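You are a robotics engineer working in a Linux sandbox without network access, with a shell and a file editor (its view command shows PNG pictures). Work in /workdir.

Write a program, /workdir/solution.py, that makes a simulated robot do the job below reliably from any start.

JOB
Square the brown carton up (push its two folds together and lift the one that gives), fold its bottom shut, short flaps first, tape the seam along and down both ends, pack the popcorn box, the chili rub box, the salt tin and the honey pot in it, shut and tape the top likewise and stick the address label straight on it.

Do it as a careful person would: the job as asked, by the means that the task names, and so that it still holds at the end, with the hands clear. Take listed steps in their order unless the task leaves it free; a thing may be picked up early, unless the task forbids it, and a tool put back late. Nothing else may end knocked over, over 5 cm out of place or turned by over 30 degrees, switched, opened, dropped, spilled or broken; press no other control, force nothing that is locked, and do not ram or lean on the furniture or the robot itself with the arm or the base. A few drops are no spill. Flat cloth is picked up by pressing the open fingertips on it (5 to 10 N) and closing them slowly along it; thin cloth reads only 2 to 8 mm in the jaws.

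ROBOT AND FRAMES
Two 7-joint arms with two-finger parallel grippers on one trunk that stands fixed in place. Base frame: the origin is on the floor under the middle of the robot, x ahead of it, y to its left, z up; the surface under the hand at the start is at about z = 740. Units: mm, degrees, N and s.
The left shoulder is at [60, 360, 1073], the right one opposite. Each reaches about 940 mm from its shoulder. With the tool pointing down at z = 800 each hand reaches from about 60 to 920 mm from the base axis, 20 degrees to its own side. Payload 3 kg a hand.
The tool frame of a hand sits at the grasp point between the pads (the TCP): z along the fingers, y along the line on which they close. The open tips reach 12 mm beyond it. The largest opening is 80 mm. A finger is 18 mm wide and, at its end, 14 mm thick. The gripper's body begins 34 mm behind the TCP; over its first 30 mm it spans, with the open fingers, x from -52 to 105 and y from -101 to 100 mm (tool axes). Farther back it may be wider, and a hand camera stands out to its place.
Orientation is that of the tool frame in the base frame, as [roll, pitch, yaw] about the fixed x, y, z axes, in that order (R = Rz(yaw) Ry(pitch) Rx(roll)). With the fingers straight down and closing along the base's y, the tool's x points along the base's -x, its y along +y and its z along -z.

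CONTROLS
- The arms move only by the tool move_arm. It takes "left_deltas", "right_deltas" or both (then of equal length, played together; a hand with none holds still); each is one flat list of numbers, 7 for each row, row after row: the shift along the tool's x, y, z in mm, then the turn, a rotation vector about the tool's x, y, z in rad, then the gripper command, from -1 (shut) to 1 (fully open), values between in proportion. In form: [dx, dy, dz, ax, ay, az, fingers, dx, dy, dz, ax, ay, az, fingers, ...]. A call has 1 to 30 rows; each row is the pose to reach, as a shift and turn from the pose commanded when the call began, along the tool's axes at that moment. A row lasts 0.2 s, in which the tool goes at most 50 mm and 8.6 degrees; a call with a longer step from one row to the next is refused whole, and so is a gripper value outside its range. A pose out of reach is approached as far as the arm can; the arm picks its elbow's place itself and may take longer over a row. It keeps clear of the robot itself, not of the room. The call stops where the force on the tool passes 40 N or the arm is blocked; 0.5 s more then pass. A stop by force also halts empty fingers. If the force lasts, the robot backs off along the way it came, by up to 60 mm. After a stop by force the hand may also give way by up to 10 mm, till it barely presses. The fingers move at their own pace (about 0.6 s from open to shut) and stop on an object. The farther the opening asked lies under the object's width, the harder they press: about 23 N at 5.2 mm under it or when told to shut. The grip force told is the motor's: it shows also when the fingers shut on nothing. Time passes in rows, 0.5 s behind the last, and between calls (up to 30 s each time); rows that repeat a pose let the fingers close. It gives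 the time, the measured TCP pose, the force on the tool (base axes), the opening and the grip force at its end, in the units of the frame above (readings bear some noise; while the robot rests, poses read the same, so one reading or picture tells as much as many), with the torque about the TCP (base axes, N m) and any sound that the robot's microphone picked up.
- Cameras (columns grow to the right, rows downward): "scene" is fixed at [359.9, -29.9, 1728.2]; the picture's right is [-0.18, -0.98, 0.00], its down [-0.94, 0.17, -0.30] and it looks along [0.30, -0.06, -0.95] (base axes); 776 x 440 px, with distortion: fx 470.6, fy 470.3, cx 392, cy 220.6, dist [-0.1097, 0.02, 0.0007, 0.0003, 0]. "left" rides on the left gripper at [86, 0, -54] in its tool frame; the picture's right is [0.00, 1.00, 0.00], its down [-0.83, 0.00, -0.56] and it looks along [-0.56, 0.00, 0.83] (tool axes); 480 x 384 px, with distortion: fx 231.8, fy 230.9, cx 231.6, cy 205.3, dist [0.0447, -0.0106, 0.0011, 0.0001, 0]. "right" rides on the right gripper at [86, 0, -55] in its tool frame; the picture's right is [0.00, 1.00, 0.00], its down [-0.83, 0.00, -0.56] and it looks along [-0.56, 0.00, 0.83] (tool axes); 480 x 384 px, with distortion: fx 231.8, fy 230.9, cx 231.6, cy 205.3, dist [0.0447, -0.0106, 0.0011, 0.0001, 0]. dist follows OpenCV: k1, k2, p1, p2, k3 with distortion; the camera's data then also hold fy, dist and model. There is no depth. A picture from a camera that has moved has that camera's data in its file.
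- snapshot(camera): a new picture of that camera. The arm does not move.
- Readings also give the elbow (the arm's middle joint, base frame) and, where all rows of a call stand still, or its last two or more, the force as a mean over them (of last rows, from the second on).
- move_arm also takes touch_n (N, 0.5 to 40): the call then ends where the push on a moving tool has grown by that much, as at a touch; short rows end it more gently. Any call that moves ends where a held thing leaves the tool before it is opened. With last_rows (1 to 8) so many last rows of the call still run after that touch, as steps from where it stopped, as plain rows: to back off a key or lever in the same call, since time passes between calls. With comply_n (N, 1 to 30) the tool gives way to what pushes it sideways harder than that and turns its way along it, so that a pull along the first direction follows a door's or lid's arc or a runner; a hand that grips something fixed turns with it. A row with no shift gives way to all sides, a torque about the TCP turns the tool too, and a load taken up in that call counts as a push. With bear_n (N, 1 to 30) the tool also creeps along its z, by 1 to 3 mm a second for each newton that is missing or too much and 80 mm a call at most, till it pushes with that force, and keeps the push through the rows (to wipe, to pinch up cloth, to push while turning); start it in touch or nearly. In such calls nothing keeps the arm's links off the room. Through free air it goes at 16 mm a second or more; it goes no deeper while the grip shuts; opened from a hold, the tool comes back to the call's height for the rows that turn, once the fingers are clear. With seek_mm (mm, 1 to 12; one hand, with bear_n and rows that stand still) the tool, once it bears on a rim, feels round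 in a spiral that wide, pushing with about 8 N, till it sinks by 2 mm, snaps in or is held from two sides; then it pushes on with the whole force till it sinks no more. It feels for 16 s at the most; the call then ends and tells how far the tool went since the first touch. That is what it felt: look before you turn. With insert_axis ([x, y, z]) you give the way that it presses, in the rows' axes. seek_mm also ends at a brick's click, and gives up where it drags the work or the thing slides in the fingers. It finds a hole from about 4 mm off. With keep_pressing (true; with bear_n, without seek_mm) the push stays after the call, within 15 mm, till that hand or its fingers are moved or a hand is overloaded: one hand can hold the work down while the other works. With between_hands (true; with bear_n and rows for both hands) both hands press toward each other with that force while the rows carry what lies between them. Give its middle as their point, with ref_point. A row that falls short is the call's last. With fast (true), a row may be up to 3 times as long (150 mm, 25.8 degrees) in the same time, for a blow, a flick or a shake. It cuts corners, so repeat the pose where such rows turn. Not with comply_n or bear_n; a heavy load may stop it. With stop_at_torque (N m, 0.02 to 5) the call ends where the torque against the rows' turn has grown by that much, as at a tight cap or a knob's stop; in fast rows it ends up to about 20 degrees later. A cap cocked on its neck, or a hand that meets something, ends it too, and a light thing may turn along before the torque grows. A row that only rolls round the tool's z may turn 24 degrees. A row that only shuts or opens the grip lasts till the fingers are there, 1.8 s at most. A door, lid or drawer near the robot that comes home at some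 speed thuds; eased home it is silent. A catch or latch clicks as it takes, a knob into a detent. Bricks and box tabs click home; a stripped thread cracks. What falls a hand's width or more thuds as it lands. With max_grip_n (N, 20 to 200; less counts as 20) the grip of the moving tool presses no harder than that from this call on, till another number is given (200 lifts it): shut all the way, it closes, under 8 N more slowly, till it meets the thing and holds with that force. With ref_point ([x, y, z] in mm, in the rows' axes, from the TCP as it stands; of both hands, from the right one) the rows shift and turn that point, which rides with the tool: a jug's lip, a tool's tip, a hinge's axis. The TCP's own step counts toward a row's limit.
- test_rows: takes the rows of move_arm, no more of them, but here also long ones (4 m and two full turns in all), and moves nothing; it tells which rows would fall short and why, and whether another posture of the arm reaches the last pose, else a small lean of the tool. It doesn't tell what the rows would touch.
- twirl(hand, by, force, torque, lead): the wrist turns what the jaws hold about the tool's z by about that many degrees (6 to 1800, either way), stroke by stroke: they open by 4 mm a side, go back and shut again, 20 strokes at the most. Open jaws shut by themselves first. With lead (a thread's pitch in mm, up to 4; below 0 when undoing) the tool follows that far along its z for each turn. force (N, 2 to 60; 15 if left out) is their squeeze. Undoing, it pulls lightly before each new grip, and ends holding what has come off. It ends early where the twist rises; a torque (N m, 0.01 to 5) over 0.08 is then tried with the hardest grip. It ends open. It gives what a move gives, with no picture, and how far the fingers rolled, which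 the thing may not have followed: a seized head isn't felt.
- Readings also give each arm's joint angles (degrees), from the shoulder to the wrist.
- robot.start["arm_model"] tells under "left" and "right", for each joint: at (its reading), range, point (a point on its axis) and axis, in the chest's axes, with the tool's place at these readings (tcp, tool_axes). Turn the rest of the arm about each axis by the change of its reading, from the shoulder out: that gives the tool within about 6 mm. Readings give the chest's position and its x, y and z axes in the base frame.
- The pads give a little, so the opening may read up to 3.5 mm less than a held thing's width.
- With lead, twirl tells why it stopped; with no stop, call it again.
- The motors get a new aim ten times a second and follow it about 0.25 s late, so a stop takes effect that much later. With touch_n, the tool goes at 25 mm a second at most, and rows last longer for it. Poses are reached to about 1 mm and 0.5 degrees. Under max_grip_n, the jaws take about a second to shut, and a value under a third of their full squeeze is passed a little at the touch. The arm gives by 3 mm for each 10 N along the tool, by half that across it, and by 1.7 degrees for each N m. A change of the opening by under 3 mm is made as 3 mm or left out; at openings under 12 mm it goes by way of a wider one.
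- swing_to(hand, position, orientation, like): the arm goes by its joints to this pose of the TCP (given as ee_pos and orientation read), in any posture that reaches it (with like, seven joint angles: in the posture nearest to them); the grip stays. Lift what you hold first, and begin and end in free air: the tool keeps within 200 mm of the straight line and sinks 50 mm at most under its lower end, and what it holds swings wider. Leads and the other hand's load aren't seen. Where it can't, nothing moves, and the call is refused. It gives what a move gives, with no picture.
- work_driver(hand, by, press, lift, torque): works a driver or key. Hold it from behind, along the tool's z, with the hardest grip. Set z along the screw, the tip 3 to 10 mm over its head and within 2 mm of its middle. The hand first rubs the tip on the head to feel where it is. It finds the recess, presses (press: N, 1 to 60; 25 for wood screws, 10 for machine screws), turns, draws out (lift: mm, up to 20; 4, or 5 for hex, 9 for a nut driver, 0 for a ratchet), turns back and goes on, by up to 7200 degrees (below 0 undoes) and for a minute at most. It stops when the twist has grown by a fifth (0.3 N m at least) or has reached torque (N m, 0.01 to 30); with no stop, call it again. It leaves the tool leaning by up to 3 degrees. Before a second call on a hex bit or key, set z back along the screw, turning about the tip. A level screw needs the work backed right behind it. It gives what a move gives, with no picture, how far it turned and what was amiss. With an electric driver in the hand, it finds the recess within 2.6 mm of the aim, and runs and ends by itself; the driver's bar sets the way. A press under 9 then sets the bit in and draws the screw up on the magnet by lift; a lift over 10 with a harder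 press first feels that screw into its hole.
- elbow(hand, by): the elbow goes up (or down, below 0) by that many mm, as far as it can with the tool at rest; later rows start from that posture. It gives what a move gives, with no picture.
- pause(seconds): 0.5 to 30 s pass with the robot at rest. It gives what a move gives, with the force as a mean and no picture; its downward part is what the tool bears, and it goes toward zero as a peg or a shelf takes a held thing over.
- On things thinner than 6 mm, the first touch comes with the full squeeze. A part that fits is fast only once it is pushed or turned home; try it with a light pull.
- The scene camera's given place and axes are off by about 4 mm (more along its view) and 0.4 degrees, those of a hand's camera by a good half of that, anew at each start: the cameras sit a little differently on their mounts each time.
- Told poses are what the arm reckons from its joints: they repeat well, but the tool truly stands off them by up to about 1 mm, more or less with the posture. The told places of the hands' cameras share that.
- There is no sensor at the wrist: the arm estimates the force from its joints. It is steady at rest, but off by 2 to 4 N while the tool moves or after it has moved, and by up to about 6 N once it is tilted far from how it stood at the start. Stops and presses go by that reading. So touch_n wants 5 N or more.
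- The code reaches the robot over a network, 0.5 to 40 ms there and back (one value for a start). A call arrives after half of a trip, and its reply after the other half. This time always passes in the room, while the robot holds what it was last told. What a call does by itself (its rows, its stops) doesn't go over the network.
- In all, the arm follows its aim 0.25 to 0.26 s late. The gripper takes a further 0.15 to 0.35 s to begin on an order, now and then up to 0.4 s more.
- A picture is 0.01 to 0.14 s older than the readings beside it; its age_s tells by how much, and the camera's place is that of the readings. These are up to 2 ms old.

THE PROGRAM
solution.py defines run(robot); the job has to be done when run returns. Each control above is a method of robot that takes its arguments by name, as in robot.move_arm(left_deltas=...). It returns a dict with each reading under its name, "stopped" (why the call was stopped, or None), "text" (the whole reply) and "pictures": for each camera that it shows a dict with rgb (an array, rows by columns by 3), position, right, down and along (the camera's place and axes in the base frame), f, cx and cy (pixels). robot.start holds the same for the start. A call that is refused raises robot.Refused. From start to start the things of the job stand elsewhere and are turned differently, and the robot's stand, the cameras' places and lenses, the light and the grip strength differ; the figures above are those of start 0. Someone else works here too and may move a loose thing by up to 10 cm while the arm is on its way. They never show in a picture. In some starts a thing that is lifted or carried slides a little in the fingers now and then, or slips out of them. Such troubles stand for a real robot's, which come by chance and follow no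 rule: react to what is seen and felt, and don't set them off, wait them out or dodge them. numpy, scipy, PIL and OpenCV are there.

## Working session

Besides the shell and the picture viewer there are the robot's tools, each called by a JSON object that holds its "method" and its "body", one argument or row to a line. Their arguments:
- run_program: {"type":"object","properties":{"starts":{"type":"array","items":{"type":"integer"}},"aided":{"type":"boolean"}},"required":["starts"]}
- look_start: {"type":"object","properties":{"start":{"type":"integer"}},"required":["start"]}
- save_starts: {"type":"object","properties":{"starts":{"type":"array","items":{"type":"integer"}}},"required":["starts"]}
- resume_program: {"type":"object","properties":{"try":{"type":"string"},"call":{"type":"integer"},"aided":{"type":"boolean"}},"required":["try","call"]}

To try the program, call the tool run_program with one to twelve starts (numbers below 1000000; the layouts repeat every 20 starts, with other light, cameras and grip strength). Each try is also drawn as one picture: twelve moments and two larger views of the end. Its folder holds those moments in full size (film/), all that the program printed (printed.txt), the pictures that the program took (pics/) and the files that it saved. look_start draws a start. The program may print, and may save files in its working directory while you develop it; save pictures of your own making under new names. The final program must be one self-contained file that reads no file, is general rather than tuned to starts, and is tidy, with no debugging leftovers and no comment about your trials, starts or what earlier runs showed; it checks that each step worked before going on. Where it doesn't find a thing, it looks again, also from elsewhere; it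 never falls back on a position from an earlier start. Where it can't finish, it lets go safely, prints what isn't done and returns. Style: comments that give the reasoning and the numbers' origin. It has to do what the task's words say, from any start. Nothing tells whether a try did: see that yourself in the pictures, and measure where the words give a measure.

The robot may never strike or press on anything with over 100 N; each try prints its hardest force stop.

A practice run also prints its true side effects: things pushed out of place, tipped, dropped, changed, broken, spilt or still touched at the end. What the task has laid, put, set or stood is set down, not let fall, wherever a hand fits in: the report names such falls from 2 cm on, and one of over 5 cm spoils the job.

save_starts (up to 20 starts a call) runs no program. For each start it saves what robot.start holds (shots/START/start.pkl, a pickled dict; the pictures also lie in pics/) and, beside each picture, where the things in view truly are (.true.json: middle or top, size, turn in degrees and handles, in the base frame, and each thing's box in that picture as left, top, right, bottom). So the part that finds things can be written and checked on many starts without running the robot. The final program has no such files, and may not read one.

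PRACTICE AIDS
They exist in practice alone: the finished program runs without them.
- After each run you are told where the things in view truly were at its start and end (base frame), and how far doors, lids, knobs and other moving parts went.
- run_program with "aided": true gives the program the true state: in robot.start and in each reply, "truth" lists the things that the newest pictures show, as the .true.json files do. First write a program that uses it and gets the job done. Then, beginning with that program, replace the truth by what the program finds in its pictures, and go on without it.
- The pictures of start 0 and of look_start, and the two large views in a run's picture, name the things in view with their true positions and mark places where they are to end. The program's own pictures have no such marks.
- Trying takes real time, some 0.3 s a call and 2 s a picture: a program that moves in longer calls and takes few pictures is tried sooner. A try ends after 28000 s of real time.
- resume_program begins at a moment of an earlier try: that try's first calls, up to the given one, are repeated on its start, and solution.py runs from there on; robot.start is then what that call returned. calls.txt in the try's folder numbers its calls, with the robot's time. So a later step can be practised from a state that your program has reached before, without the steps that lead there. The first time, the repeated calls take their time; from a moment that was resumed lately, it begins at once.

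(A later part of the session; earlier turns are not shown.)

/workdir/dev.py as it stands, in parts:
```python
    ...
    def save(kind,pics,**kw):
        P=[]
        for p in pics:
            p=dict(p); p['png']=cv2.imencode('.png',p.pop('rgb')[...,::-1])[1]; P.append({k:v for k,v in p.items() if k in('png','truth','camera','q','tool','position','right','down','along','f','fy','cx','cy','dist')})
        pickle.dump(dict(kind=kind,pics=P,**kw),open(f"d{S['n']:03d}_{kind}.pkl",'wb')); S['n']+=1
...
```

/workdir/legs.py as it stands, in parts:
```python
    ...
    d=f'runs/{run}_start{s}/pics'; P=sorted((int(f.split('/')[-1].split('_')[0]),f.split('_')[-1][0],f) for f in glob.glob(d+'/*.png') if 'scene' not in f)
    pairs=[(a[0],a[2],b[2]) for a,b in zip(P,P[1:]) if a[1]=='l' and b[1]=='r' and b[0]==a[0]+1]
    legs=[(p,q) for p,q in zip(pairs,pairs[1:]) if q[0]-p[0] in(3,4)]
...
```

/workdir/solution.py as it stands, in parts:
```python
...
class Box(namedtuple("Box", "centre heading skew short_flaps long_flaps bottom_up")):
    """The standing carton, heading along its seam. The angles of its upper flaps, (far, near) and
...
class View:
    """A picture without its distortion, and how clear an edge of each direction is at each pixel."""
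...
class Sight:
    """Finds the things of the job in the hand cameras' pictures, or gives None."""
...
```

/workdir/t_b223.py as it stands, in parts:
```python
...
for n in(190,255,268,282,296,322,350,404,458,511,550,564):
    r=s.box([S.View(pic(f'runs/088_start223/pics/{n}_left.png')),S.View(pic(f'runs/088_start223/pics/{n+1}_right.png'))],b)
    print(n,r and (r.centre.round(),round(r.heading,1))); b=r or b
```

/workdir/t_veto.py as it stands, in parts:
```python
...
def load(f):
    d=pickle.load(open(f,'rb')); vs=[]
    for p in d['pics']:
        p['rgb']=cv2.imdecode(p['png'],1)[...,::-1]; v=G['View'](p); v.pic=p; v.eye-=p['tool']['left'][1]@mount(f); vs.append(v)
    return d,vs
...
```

```bash
cd /workdir && for s in 227 228 229 231 232 233 234 235; do echo $s; ls runs/092_start$s/pics | grep png | sed 's/_left.png/l/; s/_right.png/r/' | tr '\n' ' '; echo; done
```

```text
227
000l 000r 000_scene.png 002r 004r 016r 021l 022r 034l 035r 052l 053r 070l 071r 085l 086r 095l 096r 106l 107r 116l 117r 119r 130r 135r 138r 182l 183r 185l 186r 208l 209r 219l 220r 228l 229r 233l 235l 238l 251l 252r 255l 257l 261l 273l 275l 278l 292l 294l 297l 309l 311l 315l 326l 327r 336l 337r 345l 346r 356l 357r 365l 366r 368r 377r 382r 384r 424l 425r 427l 428r 431r 434l 450l 451r 462l 463r 
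228
000l 000r 000_scene.png 002r 004r 016r 021l 022r 034l 035r 052l 053r 070l 071r 085l 086r 095l 096r 106l 107r 116l 117r 119r 129r 135r 138r 183l 184r 186l 187r 209l 210r 220l 221r 229l 230r 234l 236l 239l 251l 253l 257l 271l 273l 276l 288l 290l 293l 304l 305r 313l 314r 321l 322r 332l 333r 342l 343r 345r 353r 358r 361r 401l 402r 404l 406r 409r 412l 428l 429r 439l 440r 
229
000l 000r 000_scene.png 002r 004r 016r 021l 022r 034l 035r 052l 053r 070l 071r 085l 086r 095l 096r 106l 107r 116l 117r 119r 129r 135r 137r 183l 184r 186l 187r 209l 210r 220l 221r 229l 230r 234l 236l 239l 251l 253l 256l 271l 273l 283l 284r 288l 290l 293l 305l 307l 310l 321l 322r 331l 332r 339l 340r 350l 351r 358l 359r 362r 370r 375r 377r 416l 417r 419l 420r 423r 427l 442l 443r 454l 455r 
231
000l 000r 000_scene.png 002r 004r 016r 021l 022r 034l 035r 052l 053r 071l 072r 086l 087r 096l 097r 108l 109r 118l 119r 121r 131r 137r 140r 186l 187r 189l 190r 212l 213r 223l 224r 232l 233r 237l 239l 242l 254l 256l 260l 274l 276l 279l 291l 293l 296l 307l 308r 316l 317r 324l 325r 336l 337r 345l 346r 348r 356r 361r 363r 405l 406r 409l 410r 413r 416l 433l 434r 444l 445r 
232
000l 000r 000_scene.png 002r 005r 016r 021l 022r 035l 036r 053l 054r 071l 072r 086l 087r 096l 097r 107l 108r 117l 118r 120r 131r 137r 139r 184l 185r 187l 188r 210l 211r 221l 222r 230l 231r 235l 237l 240l 252l 255l 258l 270l 272l 275l 287l 289l 292l 303l 304r 312l 313r 321l 322r 331l 332r 341l 342r 344r 353r 358r 360r 400l 401r 403l 404r 407r 410l 427l 428r 439l 440r 
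233
000l 000r 000_scene.png 002r 005r 016r 021l 022r 034l 035r 052l 053r 071l 072r 086l 087r 096l 097r 107l 108r 117l 118r 120r 130r 136r 138r 183l 184r 186l 187r 209l 210r 220l 221r 229l 230r 234l 236l 239l 251l 253l 256l 271l 273l 276l 288l 290l 293l 304l 305r 313l 314r 321l 322r 333l 334r 342l 343r 345r 353r 358r 361r 401l 402r 404l 405r 409r 412l 428l 429r 439l 440r 
234
000l 000r 000_scene.png 002r 004r 016r 021l 022r 034l 035r 052l 053r 070l 071r 086l 087r 096l 097r 107l 108r 117l 118r 120r 130r 136r 139r 182l 183r 186l 187r 209l 210r 220l 221r 229l 230r 233l 235l 239l 251l 253l 256l 268l 270l 273l 285l 287l 290l 301l 302r 310l 311r 319l 320r 329l 330r 339l 340r 342r 352r 357r 359r 402l 403r 405l 406r 409r 412l 428l 429r 440l 441r 
235
000l 000r 000_scene.png 002r 004r 016r 021l 022r 034l 035r 052l 053r 070l 071r 085l 086r 095l 096r 106l 107r 116l 117r 119r 129r 135r 138r 183l 184r 186l 187r 209l 210r 220l 221r 229l 230r 234l 236l 239l 251l 253l 257l 269l 271l 274l 285l 286r 289l 300l 303l 306l 316l 317r 320l 323l 326l 337l 340l 343l 353l 354r 362l 363r 371l 372r 381l 382r 391l 392r 394r 403r 408r 410r 453l 454r 456l 457r 460r 463l 480l 481r 491l 492r 
```

```bash
cd /workdir && export OMP_NUM_THREADS=1 && sed -i "s/b\[0\]==a\[0\]+1/b[0]-a[0] in(1,2)/" ver.py legs.py && python ver.py 092 v1.png 224 225 226 227 228 229 && python ver.py 092 v2.png 231 232 233 234 235 && python legs.py 092 v3.png 224 225 226 227 228 229 231 232 233 234 235
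```

```text
(no output)
```

View /workdir/v1.png

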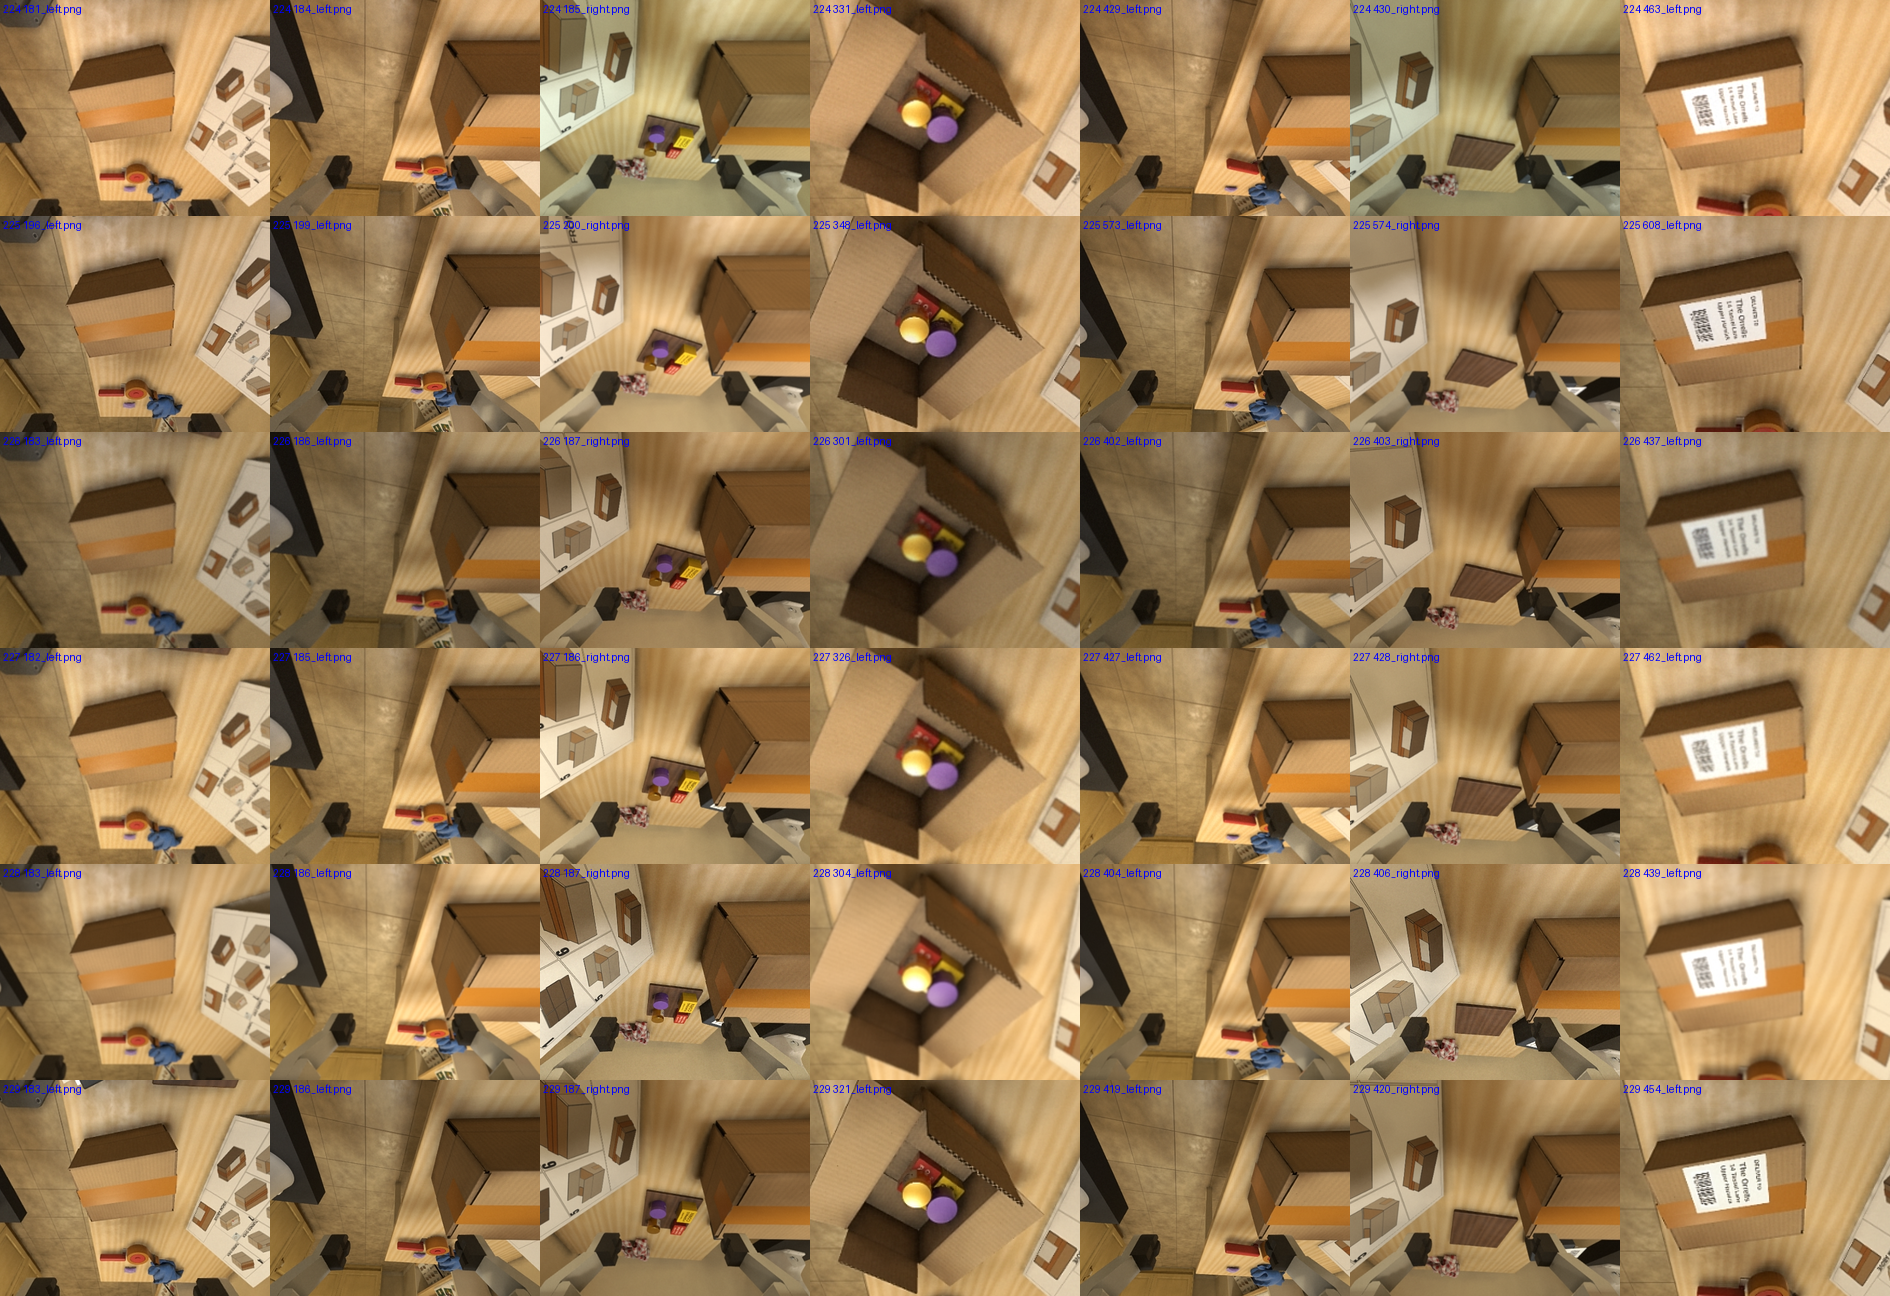

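View /workdir/v2.png

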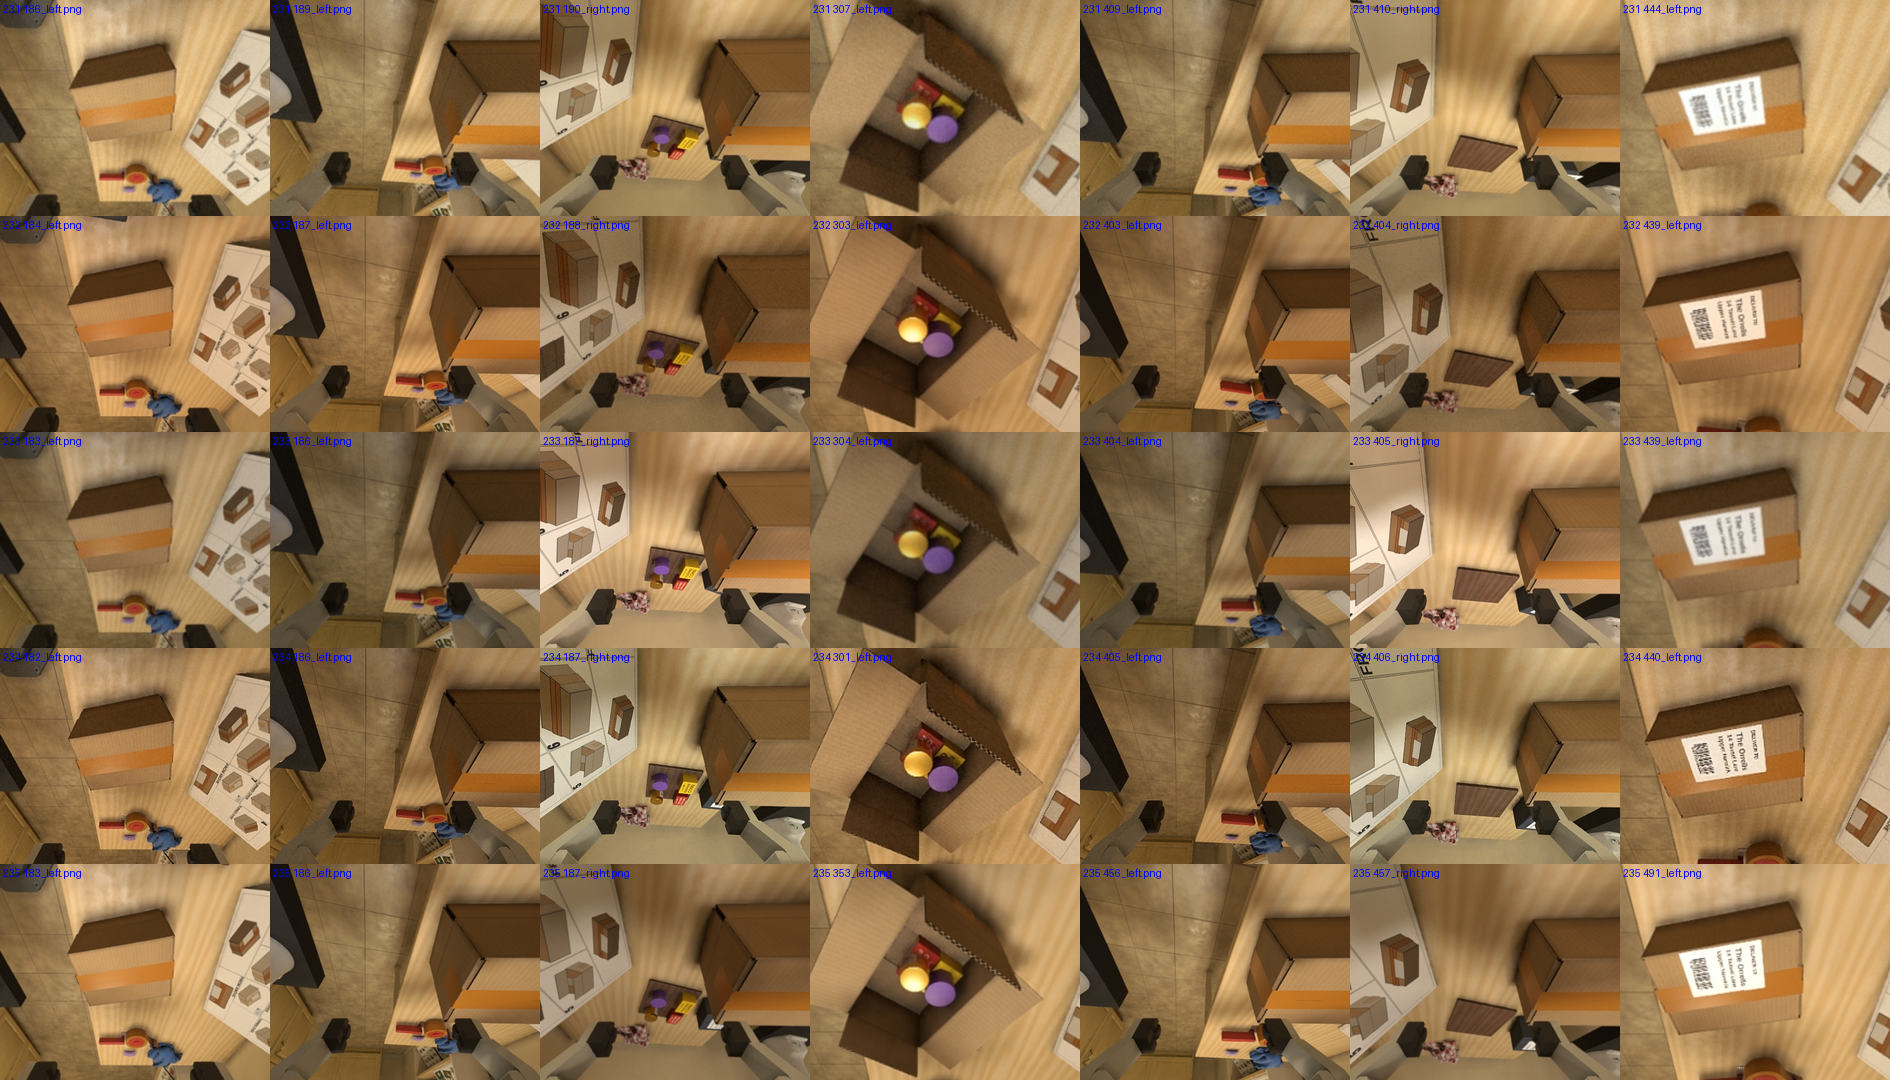

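View /workdir/v3.png

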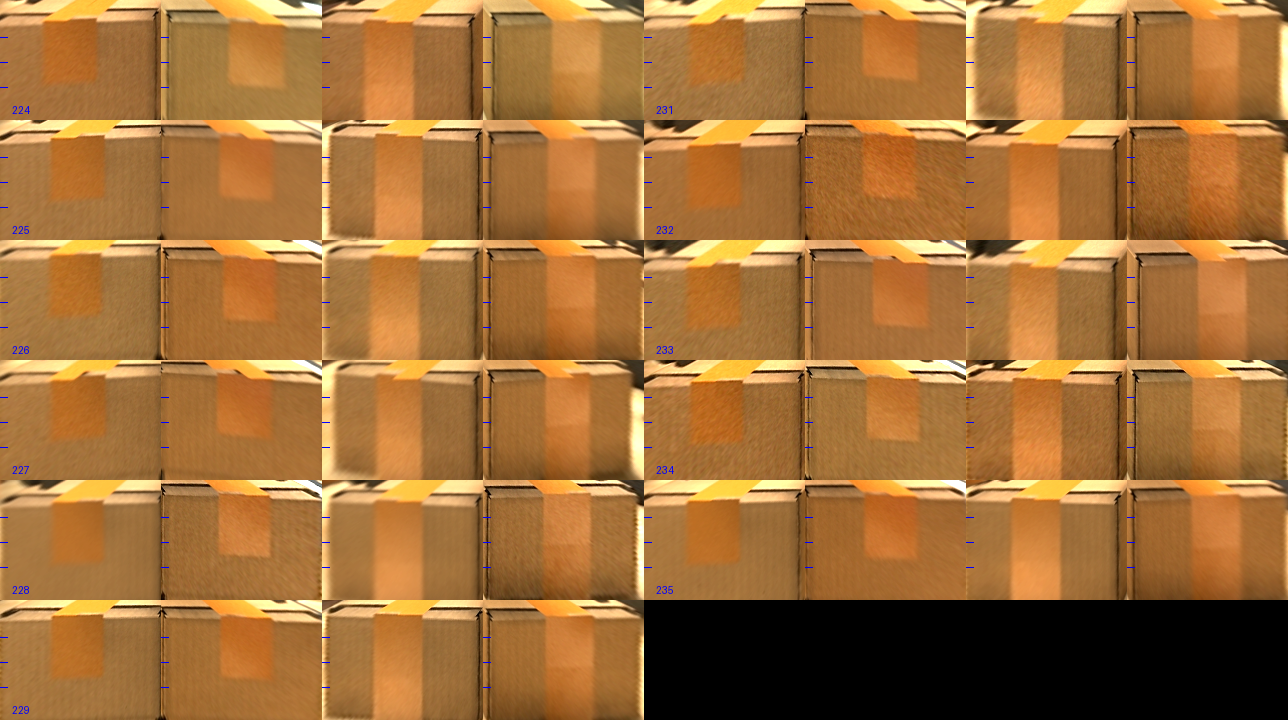

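```bash
cd /workdir && cat > sheet.py <<'EOF'
import sys
from PIL import Image, ImageDraw
out,d,cols=sys.argv[1],sys.argv[2],int(sys.argv[3]); names=sys.argv[4:]
w,h=480,384
W=Image.new('RGB',(w*cols,h*((len(names)+cols-1)//cols)))
for k,n in enumerate(names):
    f=f"{d}/pics/{n[:-1]}_{'left' if n[-1]=='l' else 'right'}.png"
    i=Image.open(f).convert('RGB'); ImageDraw.Draw(i).text((3,3),n,fill=(0,0,255)); W.paste(i,(k%cols*w,k//cols*h))
W.save(out)
EOF
python sheet.py s1.png runs/092_start225 4 367l 368r 376l 377r 386l 387r 489l 490r 500l 501r 510l 511r; python sheet.py s2.png runs/092_start230 4 $(ls runs/092_start230/pics | grep png | grep left | tail -24 | sed 's/_left.png/l/' | head -12); ls runs/092_start230/pics | grep png | sed 's/_left.png/l/; s/_right.png/r/' | tr '\n' ' '
```

```text
000l 000r 000_scene.png 002r 004r 016r 021l 022r 034l 035r 052l 053r 070l 071r 085l 086r 095l 096r 106l 107r 116l 117r 119r 129r 135r 138r 183l 184r 187l 188r 209l 210r 220l 221r 229l 230r 233l 235l 238l 250l 253l 256l 270l 272l 275l 287l 289l 292l 306l 307r 310l 312l 315l 325l 326r 329l 331l 342l 343r 346l 348l 350l 361l 362r 365l 367l 369l 371l 383l 384r 387l 389l 391l 393l 405l 406r 410l 412l 
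```

View /workdir/s1.png

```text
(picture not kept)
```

```bash
cd /workdir && cat src/b_see.py | sed -n 1,330p
```

```text
# ---------------------------------------------------------------------------- shapes
Thing = namedtuple("Thing", "xy yaw")
# The carton while it lies on a long wall: the middle of the left fold, the heading from there to
# the right fold, and the angle by which the ring of walls has opened (2 when flat, 90 when square).
Sleeve = namedtuple("Sleeve", "fold yaw ring")
Good = namedtuple("Good", "width depth height form colour")
Lying = namedtuple("Lying", "xy yaw floor good")
GOODS = {"popcorn box": Good(72, 50, 38, "box", "yellow"), "chili rub box": Good(72, 46, 32, "box", "red"),
         "salt tin": Good(53, 53, 40, "can", "purple"), "honey pot": Good(49, 49, 46, "can", "yellow")}
BOARD, FEEDER = TABLE + 12, TABLE + 75  # the tops of the goods' board and of the label's feeder
ROLL = np.array([74.5, 29.0, 0.0])  # the middle of the gun's roll (radius 54), from where its handle is gripped
# The ways in which the gun comes to rest, as its pitch, its roll and the height of that middle: on its
# side, upside down, and on the rim of its roll, anywhere from tail down to head down.
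GUN_RESTS = [(0, 0, TABLE + 29), (-3, 177, TABLE + 29)] + [(pitch, -90, TABLE + 53) for pitch in (-21, 2, 25, 48)]
CARD = 3.5  # the card's thickness; the walls are 220 and 150 long and 106 high, the flaps 76 wide


class Box(namedtuple("Box", "centre heading skew short_flaps long_flaps bottom_up")):
    """The standing carton, heading along its seam. The angles of its upper flaps, (far, near) and
    (left, right), are 0 upright, 90 shut and below 0 when they hang out."""

    @property
    def rim(self):
        """The height of the long flaps' creases. Bottom up, the carton stands on its top flaps."""
        return TABLE + 106 + (76.5 if self.bottom_up else 1.5)

    def is_at(self, centre, heading, slack=1):
        return np.linalg.norm(self.centre - centre) < 12 * slack and abs(self.heading - heading) < 4 * slack

    def gap(self, xy, overhang=0):
        """How far xy lies outside the walls, or outside long flaps that hang out by `overhang`."""
        local = point(xy - self.centre, 0) @ turned(Z, self.heading)
        return np.linalg.norm(np.maximum(abs(local[:2]) - (110, 75 + overhang), 0))


class Shape(namedtuple("Shape", "points runs swell girth panels paint")):
    """An outline in short pieces (middle, run, half the sheet's thickness along its normal, and the
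    radius if it is the axis of something round), the panels that may hide it (corner and two sides),
    and points that bear the thing's colour."""

    def join(self, *others):
        return Shape(*map(np.concatenate, zip(self, *others)))

    def painted(self, points):
        return self._replace(paint=np.array(points, float))

    def moved(self, axes, origin):
        panels = self.panels @ axes.T
        panels[:, 0] += origin
        return Shape(self.points @ axes.T + origin, self.runs @ axes.T, self.swell @ axes.T, self.girth, panels,
                     self.paint @ axes.T + origin)


def grid(xs, ys, zs):
    return np.array(list(product(xs, ys, zs)), float)


def sheets(panels, thickness=0.01, pieces=10):
    """Flat panels, each with its four edges."""
    panels = np.array(panels, float)
    corner, a, b = panels[:, 0], panels[:, 1], panels[:, 2]
    starts, edges = np.stack([corner, corner + a, corner + a + b, corner + b], 1), np.stack([a, b, -a, -b], 1)
    points = starts[:, :, None] + edges[:, :, None] * ((np.arange(pieces) + 0.5) / pieces)[:, None]
    normal = np.cross(a, b)
    swell = normal * thickness / 2 / np.linalg.norm(normal, axis=1, keepdims=True)
    return Shape(points.reshape(-1, 3), np.repeat(edges.reshape(-1, 3), pieces, 0) / pieces,
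                 np.repeat(swell, 4 * pieces, 0), np.zeros((4 * pieces * len(panels), 1)), panels, np.zeros((0, 3)))


def line(corners, pieces=1, girth=0):
    """An edge through the corners that hides nothing."""
    corners = np.array(corners, float)
    runs = np.diff(corners, axis=0) / pieces
    points = (corners[:-1, None] + runs[:, None] * (np.arange(pieces) + 0.5)[:, None]).reshape(-1, 3)
    return Shape(points, np.repeat(runs, pieces, 0), 0 * points + 0.005 * Z, np.full((len(points), 1), girth),
                 np.zeros((0, 3, 3)), np.zeros((0, 3)))


def circle(radius, step=10):
    return np.array([level(angle) for angle in range(0, 361, step)]) * radius


def sleeve_shape(ring):
    """Origin at the left fold, x along the wall that lies on the table. The flaps stand straight
    out; the short ones are hinged a card's thickness nearer, and 2 mm slots part them all."""
    short, long = 150 * (X * cs(ring) + Z * sn(ring)), 220 * X
    panels, corner = [], point((0, 0), TABLE + 3.5)
    for side, end in ((short, 126), (long, 129.5), (-short, 126), (-long, 129.5)):
        along = unit(side)
        middle = corner + np.cross(along, Y) * CARD / 2
        panels.append((middle - 53 * Y, side, 106 * Y))
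        panels += [(middle + 2 * along + 53 * y, side - 4 * along, (end - 53) * y) for y in (Y, -Y)]
        corner = corner + side
    return sheets(panels, CARD)


def box_shape(rim, skew, left, right, far, near):
    """Origin under the middle, x along the long walls; `skew` is how far it is out of square."""
    short, long = 150 * level(90 + skew), 220 * X
    panels, corner = [], point(-(short + long) / 2, TABLE)
    for side, angle, hinge in zip((long, short, -long, -short), (right, far, left, near), (rim, rim - CARD) * 2):
        along = unit(side)
        inward = np.cross(Z, along)
        middle = corner - inward * CARD / 2
        panels.append((middle, side, Z * (hinge - TABLE)))
        panels.append((point(middle, hinge) + 2 * along, side - 4 * along, 76 * (Z * cs(angle) + inward * sn(angle))))
        corner = corner + side
    return sheets(panels, CARD)


def gun_shape():
    """The tape gun lying on its side: the red handle's top, the red hub and the roll round it.
    Origin at the place to grip, which is as near to the roll as the fingers fit; x toward the head."""
    hub = point(ROLL, 795)
    handle = sheets([((-113, -10.3, 783), 128 * X, 20.6 * Y)]).painted(grid((-95, -50, -5), (-7, 0, 7), [783]))
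    return handle.join(line(hub + circle(37)).painted(hub + circle(26, 40)), line(hub + circle(54)))


def fallen_gun_shape():
    """The gun from any side, about its handle's axis: the handle, the frame's plate, the hub, and
    both rims of roll and roller. Panels within the plate and the roll hide what lies behind them."""
    corner, a, b, c = np.array([-113, -10.3, -13]), 128 * X, 20.6 * Y, 26 * Z
    handle = sheets([(corner, a, b), (corner + c, a, b), (corner, a, c), (corner + b, a, c)], pieces=4)
    plate = [point(xy, -28) for xy in ((0, -14), (140, -28), (180, -39), (185, -31), (106, 41), (0, 41), (0, -14))]
    rims = [line(middle + z * Z + circle(radius, step)) for z in (-23, 25)
            for middle, radius, step in ((ROLL, 54, 15), (np.array([180.5, -32.5, 0]), 12, 45))]
    inside = sheets([(ROLL - 53 * level(k) - 23 * Z, 106 * level(k), 48 * Z) for k in (0, 45, 90, 135)]
                    + [(plate[5], 106 * X, -58 * Y), (plate[4], -60 * X, (72, -65, 0))], pieces=0)
    return handle.join(line(plate, 6), *rims, line(ROLL + 25 * Z + circle(37, 20)), inside).painted(
        grid((-105, -75, -45, -15), (-4, 4), [0]))


def good_shape(good, floor):
    """y along its width, where the jaws are to close. A "roll" is a can on its side."""
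    half = np.array([good.depth, good.width, good.height]) / 2
    middle = Z * (floor + half[2])
    if good.form == "can":
        lid = middle + Z * half[2]
        return line(lid + circle(half[0])).painted(lid + circle(0.8 * half[0], 30))
    a, b, up = np.diag(2 * half)
    if good.form == "roll":
        rim = circle(half[0], 15)[:, [0, 2, 1]]
        ends = [line(middle + side * b / 2 + rim) for side in (1, -1)]
        inside = sheets([(middle - b / 2 - spoke, 2 * spoke, b) for spoke in rim[:12:3]], pieces=0)
        paint = [middle + spoke * 0.85 + b * k for spoke in rim[1:12:5] for k in (-0.42, 0.42)]  # beside its label
        return line([middle - b / 2, middle + b / 2, middle - b / 2], 8, half[0]).join(*ends, inside).painted(paint)
    foot = middle - half
    walls = sheets([(foot, a, up), (foot + b, a, up), (foot, b, up), (foot + a, b, up)], pieces=4)
    paint = middle + grid((-1, 1), (-1, -0.4, 0.4, 1), (-1, 1)) * (half - 3)  # the print is in the middle
    return sheets([(foot + up, a, b)]).join(walls).painted(paint)


def tipped(good):
    """The good lying on its side."""
    if good.form == "box":
        return good._replace(depth=good.height, height=good.depth)
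    return good._replace(width=good.height, height=good.width, form="roll")


def label_shape(height):
    return sheets([((-57, -38, height), 114 * X, 76 * Y)]).painted(grid((-48, 0, 48), (-32, 0, 32), [height]))


def pads_shape():
    """The black pads of the open fingers as the hand's own camera sees them, in the tool frame."""
    left, right = (line([(7.4, y * 40.5, 10.6), (7.4, y * 50.5, 10.6), (7.4, y * 50.5, -4.7)], 5).join(
        line([(7.4, y * 49.5, -4.7), (-10.2, y * 49.5, -4.7), (-10.2, y * 41, -4.7)], 5)) for y in (1, -1))
    return left.join(right)


# ---------------------------------------------------------------------------- seeing
# Card and table may be equally bright, so edges are sought in brightness and in two colour contrasts:
# a fine one that parts one brown from another, and red against blue. They are mixed from logarithms,
# whose steps do not depend on exposure or colour cast.
TONES = np.array([[1 / 3, 1 / 3, 1 / 3], [3.6, -5, 1.4], [1, 0, -1]], np.float32)
DIRECTIONS = 12
# Hue, its spread and the least saturation of the gun and the chili rub, the popcorn and the honey,
# and the salt tin.
COLOURS = {"red": (4, 13, 0.52), "yellow": (42, 19, 0.66), "purple": (290, 55, 0.25)}


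class View:
    """A picture without its distortion, and how clear an edge of each direction is at each pixel."""

    def __init__(self, picture):
        camera = np.array([[picture["f"], 0, picture["cx"]], [0, picture["fy"], picture["cy"]], [0, 0, 1]])
        rgb, distortion = np.asarray(picture["rgb"], np.float32), np.array(picture["dist"], float)
        self.size = np.array(rgb.shape[1::-1])
        maps = cv2.initUndistortRectifyMap(camera, distortion, None, camera, self.size, cv2.CV_32FC1)
        rgb = cv2.remap(rgb, *maps, cv2.INTER_LINEAR, borderMode=cv2.BORDER_REPLICATE)
        self.eye = np.array(picture["position"], float)
        self.lens = camera @ np.array([picture[axis] for axis in ("right", "down", "along")])
        logs = cv2.GaussianBlur(np.log(rgb + 16), (0, 0), 0.8)
        tones, self.redness = logs @ TONES.T, logs[..., 0] - logs[..., 1]
        slope_x, slope_y = (cv2.Sobel(tones, -1, *order) / 8 for order in ((1, 0), (0, 1)))
        column, row = np.meshgrid(np.arange(-5, 6), np.arange(-5, 6))
        edges = []
        for angle in np.arange(DIRECTIONS) * 180 / DIRECTIONS:
            # Averaging along the edge quiets grain and print. Steps saturate from 6 % a pixel on, so
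            # that a faint edge of card counts beside a bold one, and only what stands out is kept.
            c, s = float(cs(angle)), float(sn(angle))
            stroke = np.exp(-((column * c + row * s) / 4.5) ** 2 - ((row * c - column * s) / 0.6) ** 2)
            step = cv2.filter2D(slope_y * c - slope_x * s, -1, stroke / stroke.sum())
            step = np.sqrt(np.einsum("ijk,ijk->ij", step, step))
            step = step / (step + 0.06)
            edges.append(step - cv2.blur(step, (13, 13)))
        self.edges = np.array(edges)
        self.edges[:, (0, -1)] = self.edges[:, :, (0, -1)] = 0
        self.wide_edges = np.array([cv2.dilate(edge, np.ones((3, 3))) for edge in self.edges])
        hue, saturation, value = cv2.split(cv2.cvtColor(cv2.GaussianBlur(rgb, (0, 0), 1.2) / 255, cv2.COLOR_RGB2HSV))
        self.masks = {colour: (abs((hue - middle + 180) % 360 - 180) < spread) & (saturation > least) & (value > 0.1)
                      for colour, (middle, spread, least) in COLOURS.items()}
        self.masks["white"] = (saturation < 0.25) & (value > 0.45)

    def in_frame(self, origin, axes):
        """The same view, taking points of another frame."""
        view = copy(self)
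        view.eye, view.lens = (self.eye - origin) @ axes, self.lens @ axes
        return view

    def pixels(self, points):
        ray = (points - self.eye) @ self.lens.T
        return ray[..., :2] / np.maximum(ray[..., 2:], 1)

    def index(self, pixels):
        column, row = np.moveaxis(np.clip(np.rint(pixels), 0, self.size - 1).astype(int), -1, 0)
        return row, column

    def holds(self, points):
        pixels = self.pixels(points)
        return ((pixels > 0) & (pixels < self.size)).all(-1)

    def shows(self, colour, points):
        return self.masks[colour][self.index(self.pixels(points))]

    def shows_tape(self, points, across):
        """The tape is 48 wide and, in light or shade, 10 to 20 % redder than the card beside it."""
        here, left, right = (self.redness[self.index(self.pixels(points + across * aside))] for aside in (0, 48, -48))
        return np.mean(here - (left + right) / 2 > 0.05) > 0.75

    def outline(self, shape):
        """The pieces in sight: their numbers, their offset to the contour, their run in pixels."""
        normal = np.cross(shape.panels[:, 1], shape.panels[:, 2])
        normal /= np.linalg.norm(normal, axis=1, keepdims=True)
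        to_panel = np.linalg.inv(np.stack([shape.panels[:, 1], shape.panels[:, 2], normal], 1))
        local = (np.vstack([shape.points, self.eye]) - shape.panels[:, :1]) @ to_panel
        there, eye = local[:, :-1], local[:, -1:]
        behind = there[..., 2] * np.sign(eye[..., 2]) < -CARD
        through = there + (eye - there) * (abs(there[..., 2:]) / (abs(there[..., 2:]) + abs(eye[..., 2:]) + 1e-9))
        seen = np.flatnonzero(~(behind & (abs(through[..., :2] - 0.5) < 0.51).all(-1)).any(0))
        # Of the two faces of a thick sheet, the one that bounds it in the picture gives the edge.
        points, runs, swell = shape.points[seen], shape.runs[seen], shape.swell[seen]
        sight = points - self.eye
        side = -np.sign(np.sum(sight * swell, 1) * np.sum(sight * np.cross(runs, swell), 1))
        aside = np.cross(runs, sight)
        offset = swell * side[:, None] + shape.girth[seen] * aside / np.linalg.norm(aside, axis=1, keepdims=True)
        return seen, offset, self.pixels(points + runs / 2) - self.pixels(points - runs / 2)


def direction(runs):
    return np.rint(np.arctan2(runs[:, 1], runs[:, 0]) / np.pi * DIRECTIONS).astype(int) % DIRECTIONS


def shared_lengths(pixels, runs):
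    """The pieces' lengths in the picture. Those within a pixel or two of one line, like the edges
    of a flap that is seen edge on, share its length."""
    lengths = np.linalg.norm(runs, axis=1, keepdims=True) + 1e-9
    along = runs / lengths
    ahead, aside = (axis @ pixels.T - np.sum(axis * pixels, 1, keepdims=True)
                    for axis in (along, along[:, ::-1] * (-1, 1)))
    half = abs(along @ runs.T) / 2
    overlap = np.maximum(np.minimum(ahead + half, lengths / 2) - np.maximum(ahead - half, -lengths / 2), 0)
    return lengths[:, 0] / np.maximum(1, np.sum(overlap / lengths * np.clip(1.5 - abs(aside) / 2, 0, 1), 1))


class Fit:
    """Lays shape(values) on the edges of some views. The first two values are x and y."""

    def __init__(self, views, shape, colour=None):
        self.views, self.shape, self.colour = views, shape, colour

    def paint(self, shape, shifts=np.zeros((1, 1, 3))):
        """For each shift, the share of the painted points that show the colour."""
        return np.mean([view.shows(self.colour, shape.paint + shifts).mean(1) for view in self.views], axis=0)

    def score(self, values, shifts=np.zeros((1, 1, 3))):
        """For each shift, the outline's length weighted by how clear its edges are. Pieces on no
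        edge (under 0.07) count against it."""
        shape, total, length = self.shape(values), np.zeros(len(shifts)), 0
        paint = self.paint(shape, shifts) if self.colour else total.copy()
        hopeful = paint >= paint.max() / 2
        for view in self.views:
            seen, swell, runs = view.outline(shape)
            lengths = shared_lengths(view.pixels(shape.points[seen] + swell), runs)
            row, column = view.index(view.pixels(shape.points[seen] + swell + shifts[hopeful]))
            total[hopeful] += (view.wide_edges[direction(runs), row, column] - 0.07) @ lengths
            length += lengths.sum()
        return np.where(hopeful, total + 0.3 * paint * length, -np.inf)

    def search(self, values, number, choices, reach=0, step=1):
        """The best of the choices for one of the values, each tried on a grid of places."""
        offsets = np.arange(-reach, reach + step / 2, step)
        shifts = np.stack(np.meshgrid(offsets, offsets, [0]), -1).reshape(-1, 1, 3)
        tries = np.tile(values, (len(choices), 1))
        tries[:, number] = choices
        scores = np.array([self.score(each, shifts) for each in tries])
        best, shift = np.unravel_index(scores.argmax(), scores.shape)
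        tries[best, :2] += shifts[shift, 0, :2]
        return tries[best]

    def place(self, values, reach, step, turn, turn_step):
        """The best place and yaw (the third value) on a grid round the given ones."""
        return self.search(values, 2, values[2] + np.arange(-turn, turn + 1, turn_step), reach, step)

    def refine(self, values, reaches=(4, 3, 2, 2)):
        """Gauss-Newton steps toward the nearest clear edges within so many pixels. Returns the
        values and the support: the share of the outline that lies on an edge."""
        for reach in reaches:
            shape, nudged = self.shape(values), [self.shape(values + d) for d in np.eye(len(values)) * 0.5]
            offsets = np.arange(-reach, reach + 0.1, 0.25)
            normal, gain, found, whole = 0.02 * np.eye(len(values)), 0, 0, 1e-9
            for view in self.views:
                seen, swell, runs = view.outline(shape)
                lengths = np.linalg.norm(runs, axis=1) + 1e-9
                across = runs[:, ::-1] * (-1, 1) / lengths[:, None]
                pixels = view.pixels(shape.points[seen] + swell)
                column, row = np.moveaxis(pixels[:, None] + offsets[:, None] * across[:, None], -1, 0)
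                clear = map_coordinates(view.edges, (direction(runs)[:, None] + 0 * row, row, column), order=1)
```

```bash
cd /workdir && export OMP_NUM_THREADS=1 && cat > t_flap.py <<'EOF'
import sys,glob,json,numpy as np
from PIL import Image
import solution as S
from multiprocessing import Pool
def pic(f):
    j=json.load(open(f[:-4]+'.json')); j['rgb']=np.array(Image.open(f).convert('RGB')); return j
def one(d):
    P=sorted((int(f.split('/')[-1].split('_')[0]),f.split('_')[-1][0],f) for f in glob.glob(d+'/pics/*.png') if 'scene' not in f)
    pairs=[(a[0],a[2],b[2]) for a,b in zip(P,P[1:]) if a[1]=='l' and b[1]=='r' and b[0]-a[0] in (1,2)]
    legs=[k for k,(p,q) in enumerate(zip(pairs,pairs[1:])) if q[0]-p[0] in(3,4)]
    out=[d]
    todo=[(pairs[legs[0]-1],True)]+([(pairs[legs[-1]-1],False)] if len(legs)>1 else [])
    if d.endswith('225'): todo+=[(p,False) for p in pairs if 380<p[0]<512]
    for p,up in todo:
        box=S.Sight(None,None).box([S.View(pic(f)) for f in p[1:]],S.Box(S.TAPE_AT,10.,0.,(90,90),(48,48),up))
        out.append((p[0],np.round(box.long_flaps).tolist(),np.round(box.centre).tolist(),round(box.heading,1)) if box else None)
    return out
with Pool(4) as p:
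    for r in p.imap(one,sorted(glob.glob('runs/092_start*'))): print(*r)
EOF
python t_flap.py; sed -n 372,400p runs/092_start225/calls.txt | cut -c1-220
```

```text
runs/092_start224 (116, [51.0, 51.0], [606.0, -217.0], np.float64(10.0)) (369, [42.0, 42.0], [604.0, -217.0], np.float64(10.0))
runs/092_start225 (129, [52.0, 52.0], [602.0, -215.0], np.float64(10.6)) (510, [34.0, 42.0], [601.0, -216.0], np.float64(10.1)) (386, [34.0, 41.0], [602.0, -216.0], np.float64(10.5)) (397, [34.0, 42.0], [602.0, -216.0], np.float64(10.3)) (406, [34.0, 42.0], [602.0, -216.0], np.float64(10.3)) (417, [35.0, 42.0], [601.0, -216.0], np.float64(10.3)) (426, [34.0, 42.0], [602.0, -216.0], np.float64(10.1)) (438, [35.0, 42.0], [602.0, -216.0], np.float64(10.1)) (447, [42.0, 41.0], [601.0, -216.0], np.float64(10.0)) (459, [34.0, 42.0], [602.0, -216.0], np.float64(10.4)) (468, [35.0, 42.0], [602.0, -216.0], np.float64(10.1)) (480, [34.0, 41.0], [601.0, -216.0], np.float64(10.1)) (489, [34.0, 42.0], [601.0, -216.0], np.float64(10.1)) (500, [34.0, 42.0], [602.0, -216.0], np.float64(10.1)) (510, [34.0, 42.0], [601.0, -216.0], np.float64(10.1))
runs/092_start226 (117, [50.0, 50.0], [600.0, -215.0], np.float64(10.1)) (339, [42.0, 40.0], [599.0, -215.0], np.float64(10.5))
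runs/092_start227 (116, [51.0, 53.0], [606.0, -220.0], np.float64(10.1)) (365, [42.0, 43.0], [604.0, -218.0], np.float64(9.9))
runs/092_start228 (116, [50.0, 56.0], [603.0, -217.0], np.float64(10.2)) (342, [42.0, 42.0], [601.0, -217.0], np.float64(10.3))
runs/092_start229 (116, [52.0, 51.0], [602.0, -215.0], np.float64(9.4)) (358, [41.0, 41.0], [602.0, -216.0], np.float64(9.9))
runs/092_start230 (116, [50.0, 52.0], [603.0, -217.0], np.float64(10.0))
runs/092_start231 (118, [51.0, 52.0], [605.0, -215.0], np.float64(10.2)) (345, [42.0, 41.0], [601.0, -215.0], np.float64(10.1))
runs/092_start232 (117, [51.0, 53.0], [601.0, -211.0], np.float64(9.9)) (341, [42.0, 42.0], [599.0, -212.0], np.float64(10.2))
runs/092_start233 (117, [51.0, 54.0], [605.0, -217.0], np.float64(9.1)) (342, [42.0, 42.0], [601.0, -217.0], np.float64(9.3))
runs/092_start234 (117, [50.0, 52.0], [604.0, -218.0], np.float64(10.1)) (339, [42.0, 41.0], [604.0, -219.0], np.float64(9.9))
runs/092_start235 (116, [50.0, 51.0], [603.0, -215.0], np.float64(9.4)) (391, [42.0, 41.0], [602.0, -215.0], np.float64(9.5))
372 722.5 s move_arm
373 726.6 s move_arm
374 735.1 s pause
375 737.6 s move_arm
376 739.1 s move_arm
377 740.5 s swing_to
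378 740.5 s snapshot
379 740.5 s snapshot
380 742.8 s move_arm
381 743.6 s move_arm
382 744.4 s move_arm
383 745.1 s move_arm
384 745.8 s move_arm
385 748.0 s swing_to
386 749.7 s swing_to
387 752.2 s move_arm
388 753.8 s swing_to
389 753.8 s snapshot
390 753.9 s snapshot
391 757.1 s move_arm
392 758.6 s move_arm
393 762.8 s move_arm
394 771.3 s pause
395 773.7 s move_arm
396 775.2 s move_arm
397 776.5 s swing_to
398 776.5 s snapshot
399 776.6 s snapshot
400 778.9 s move_arm
```

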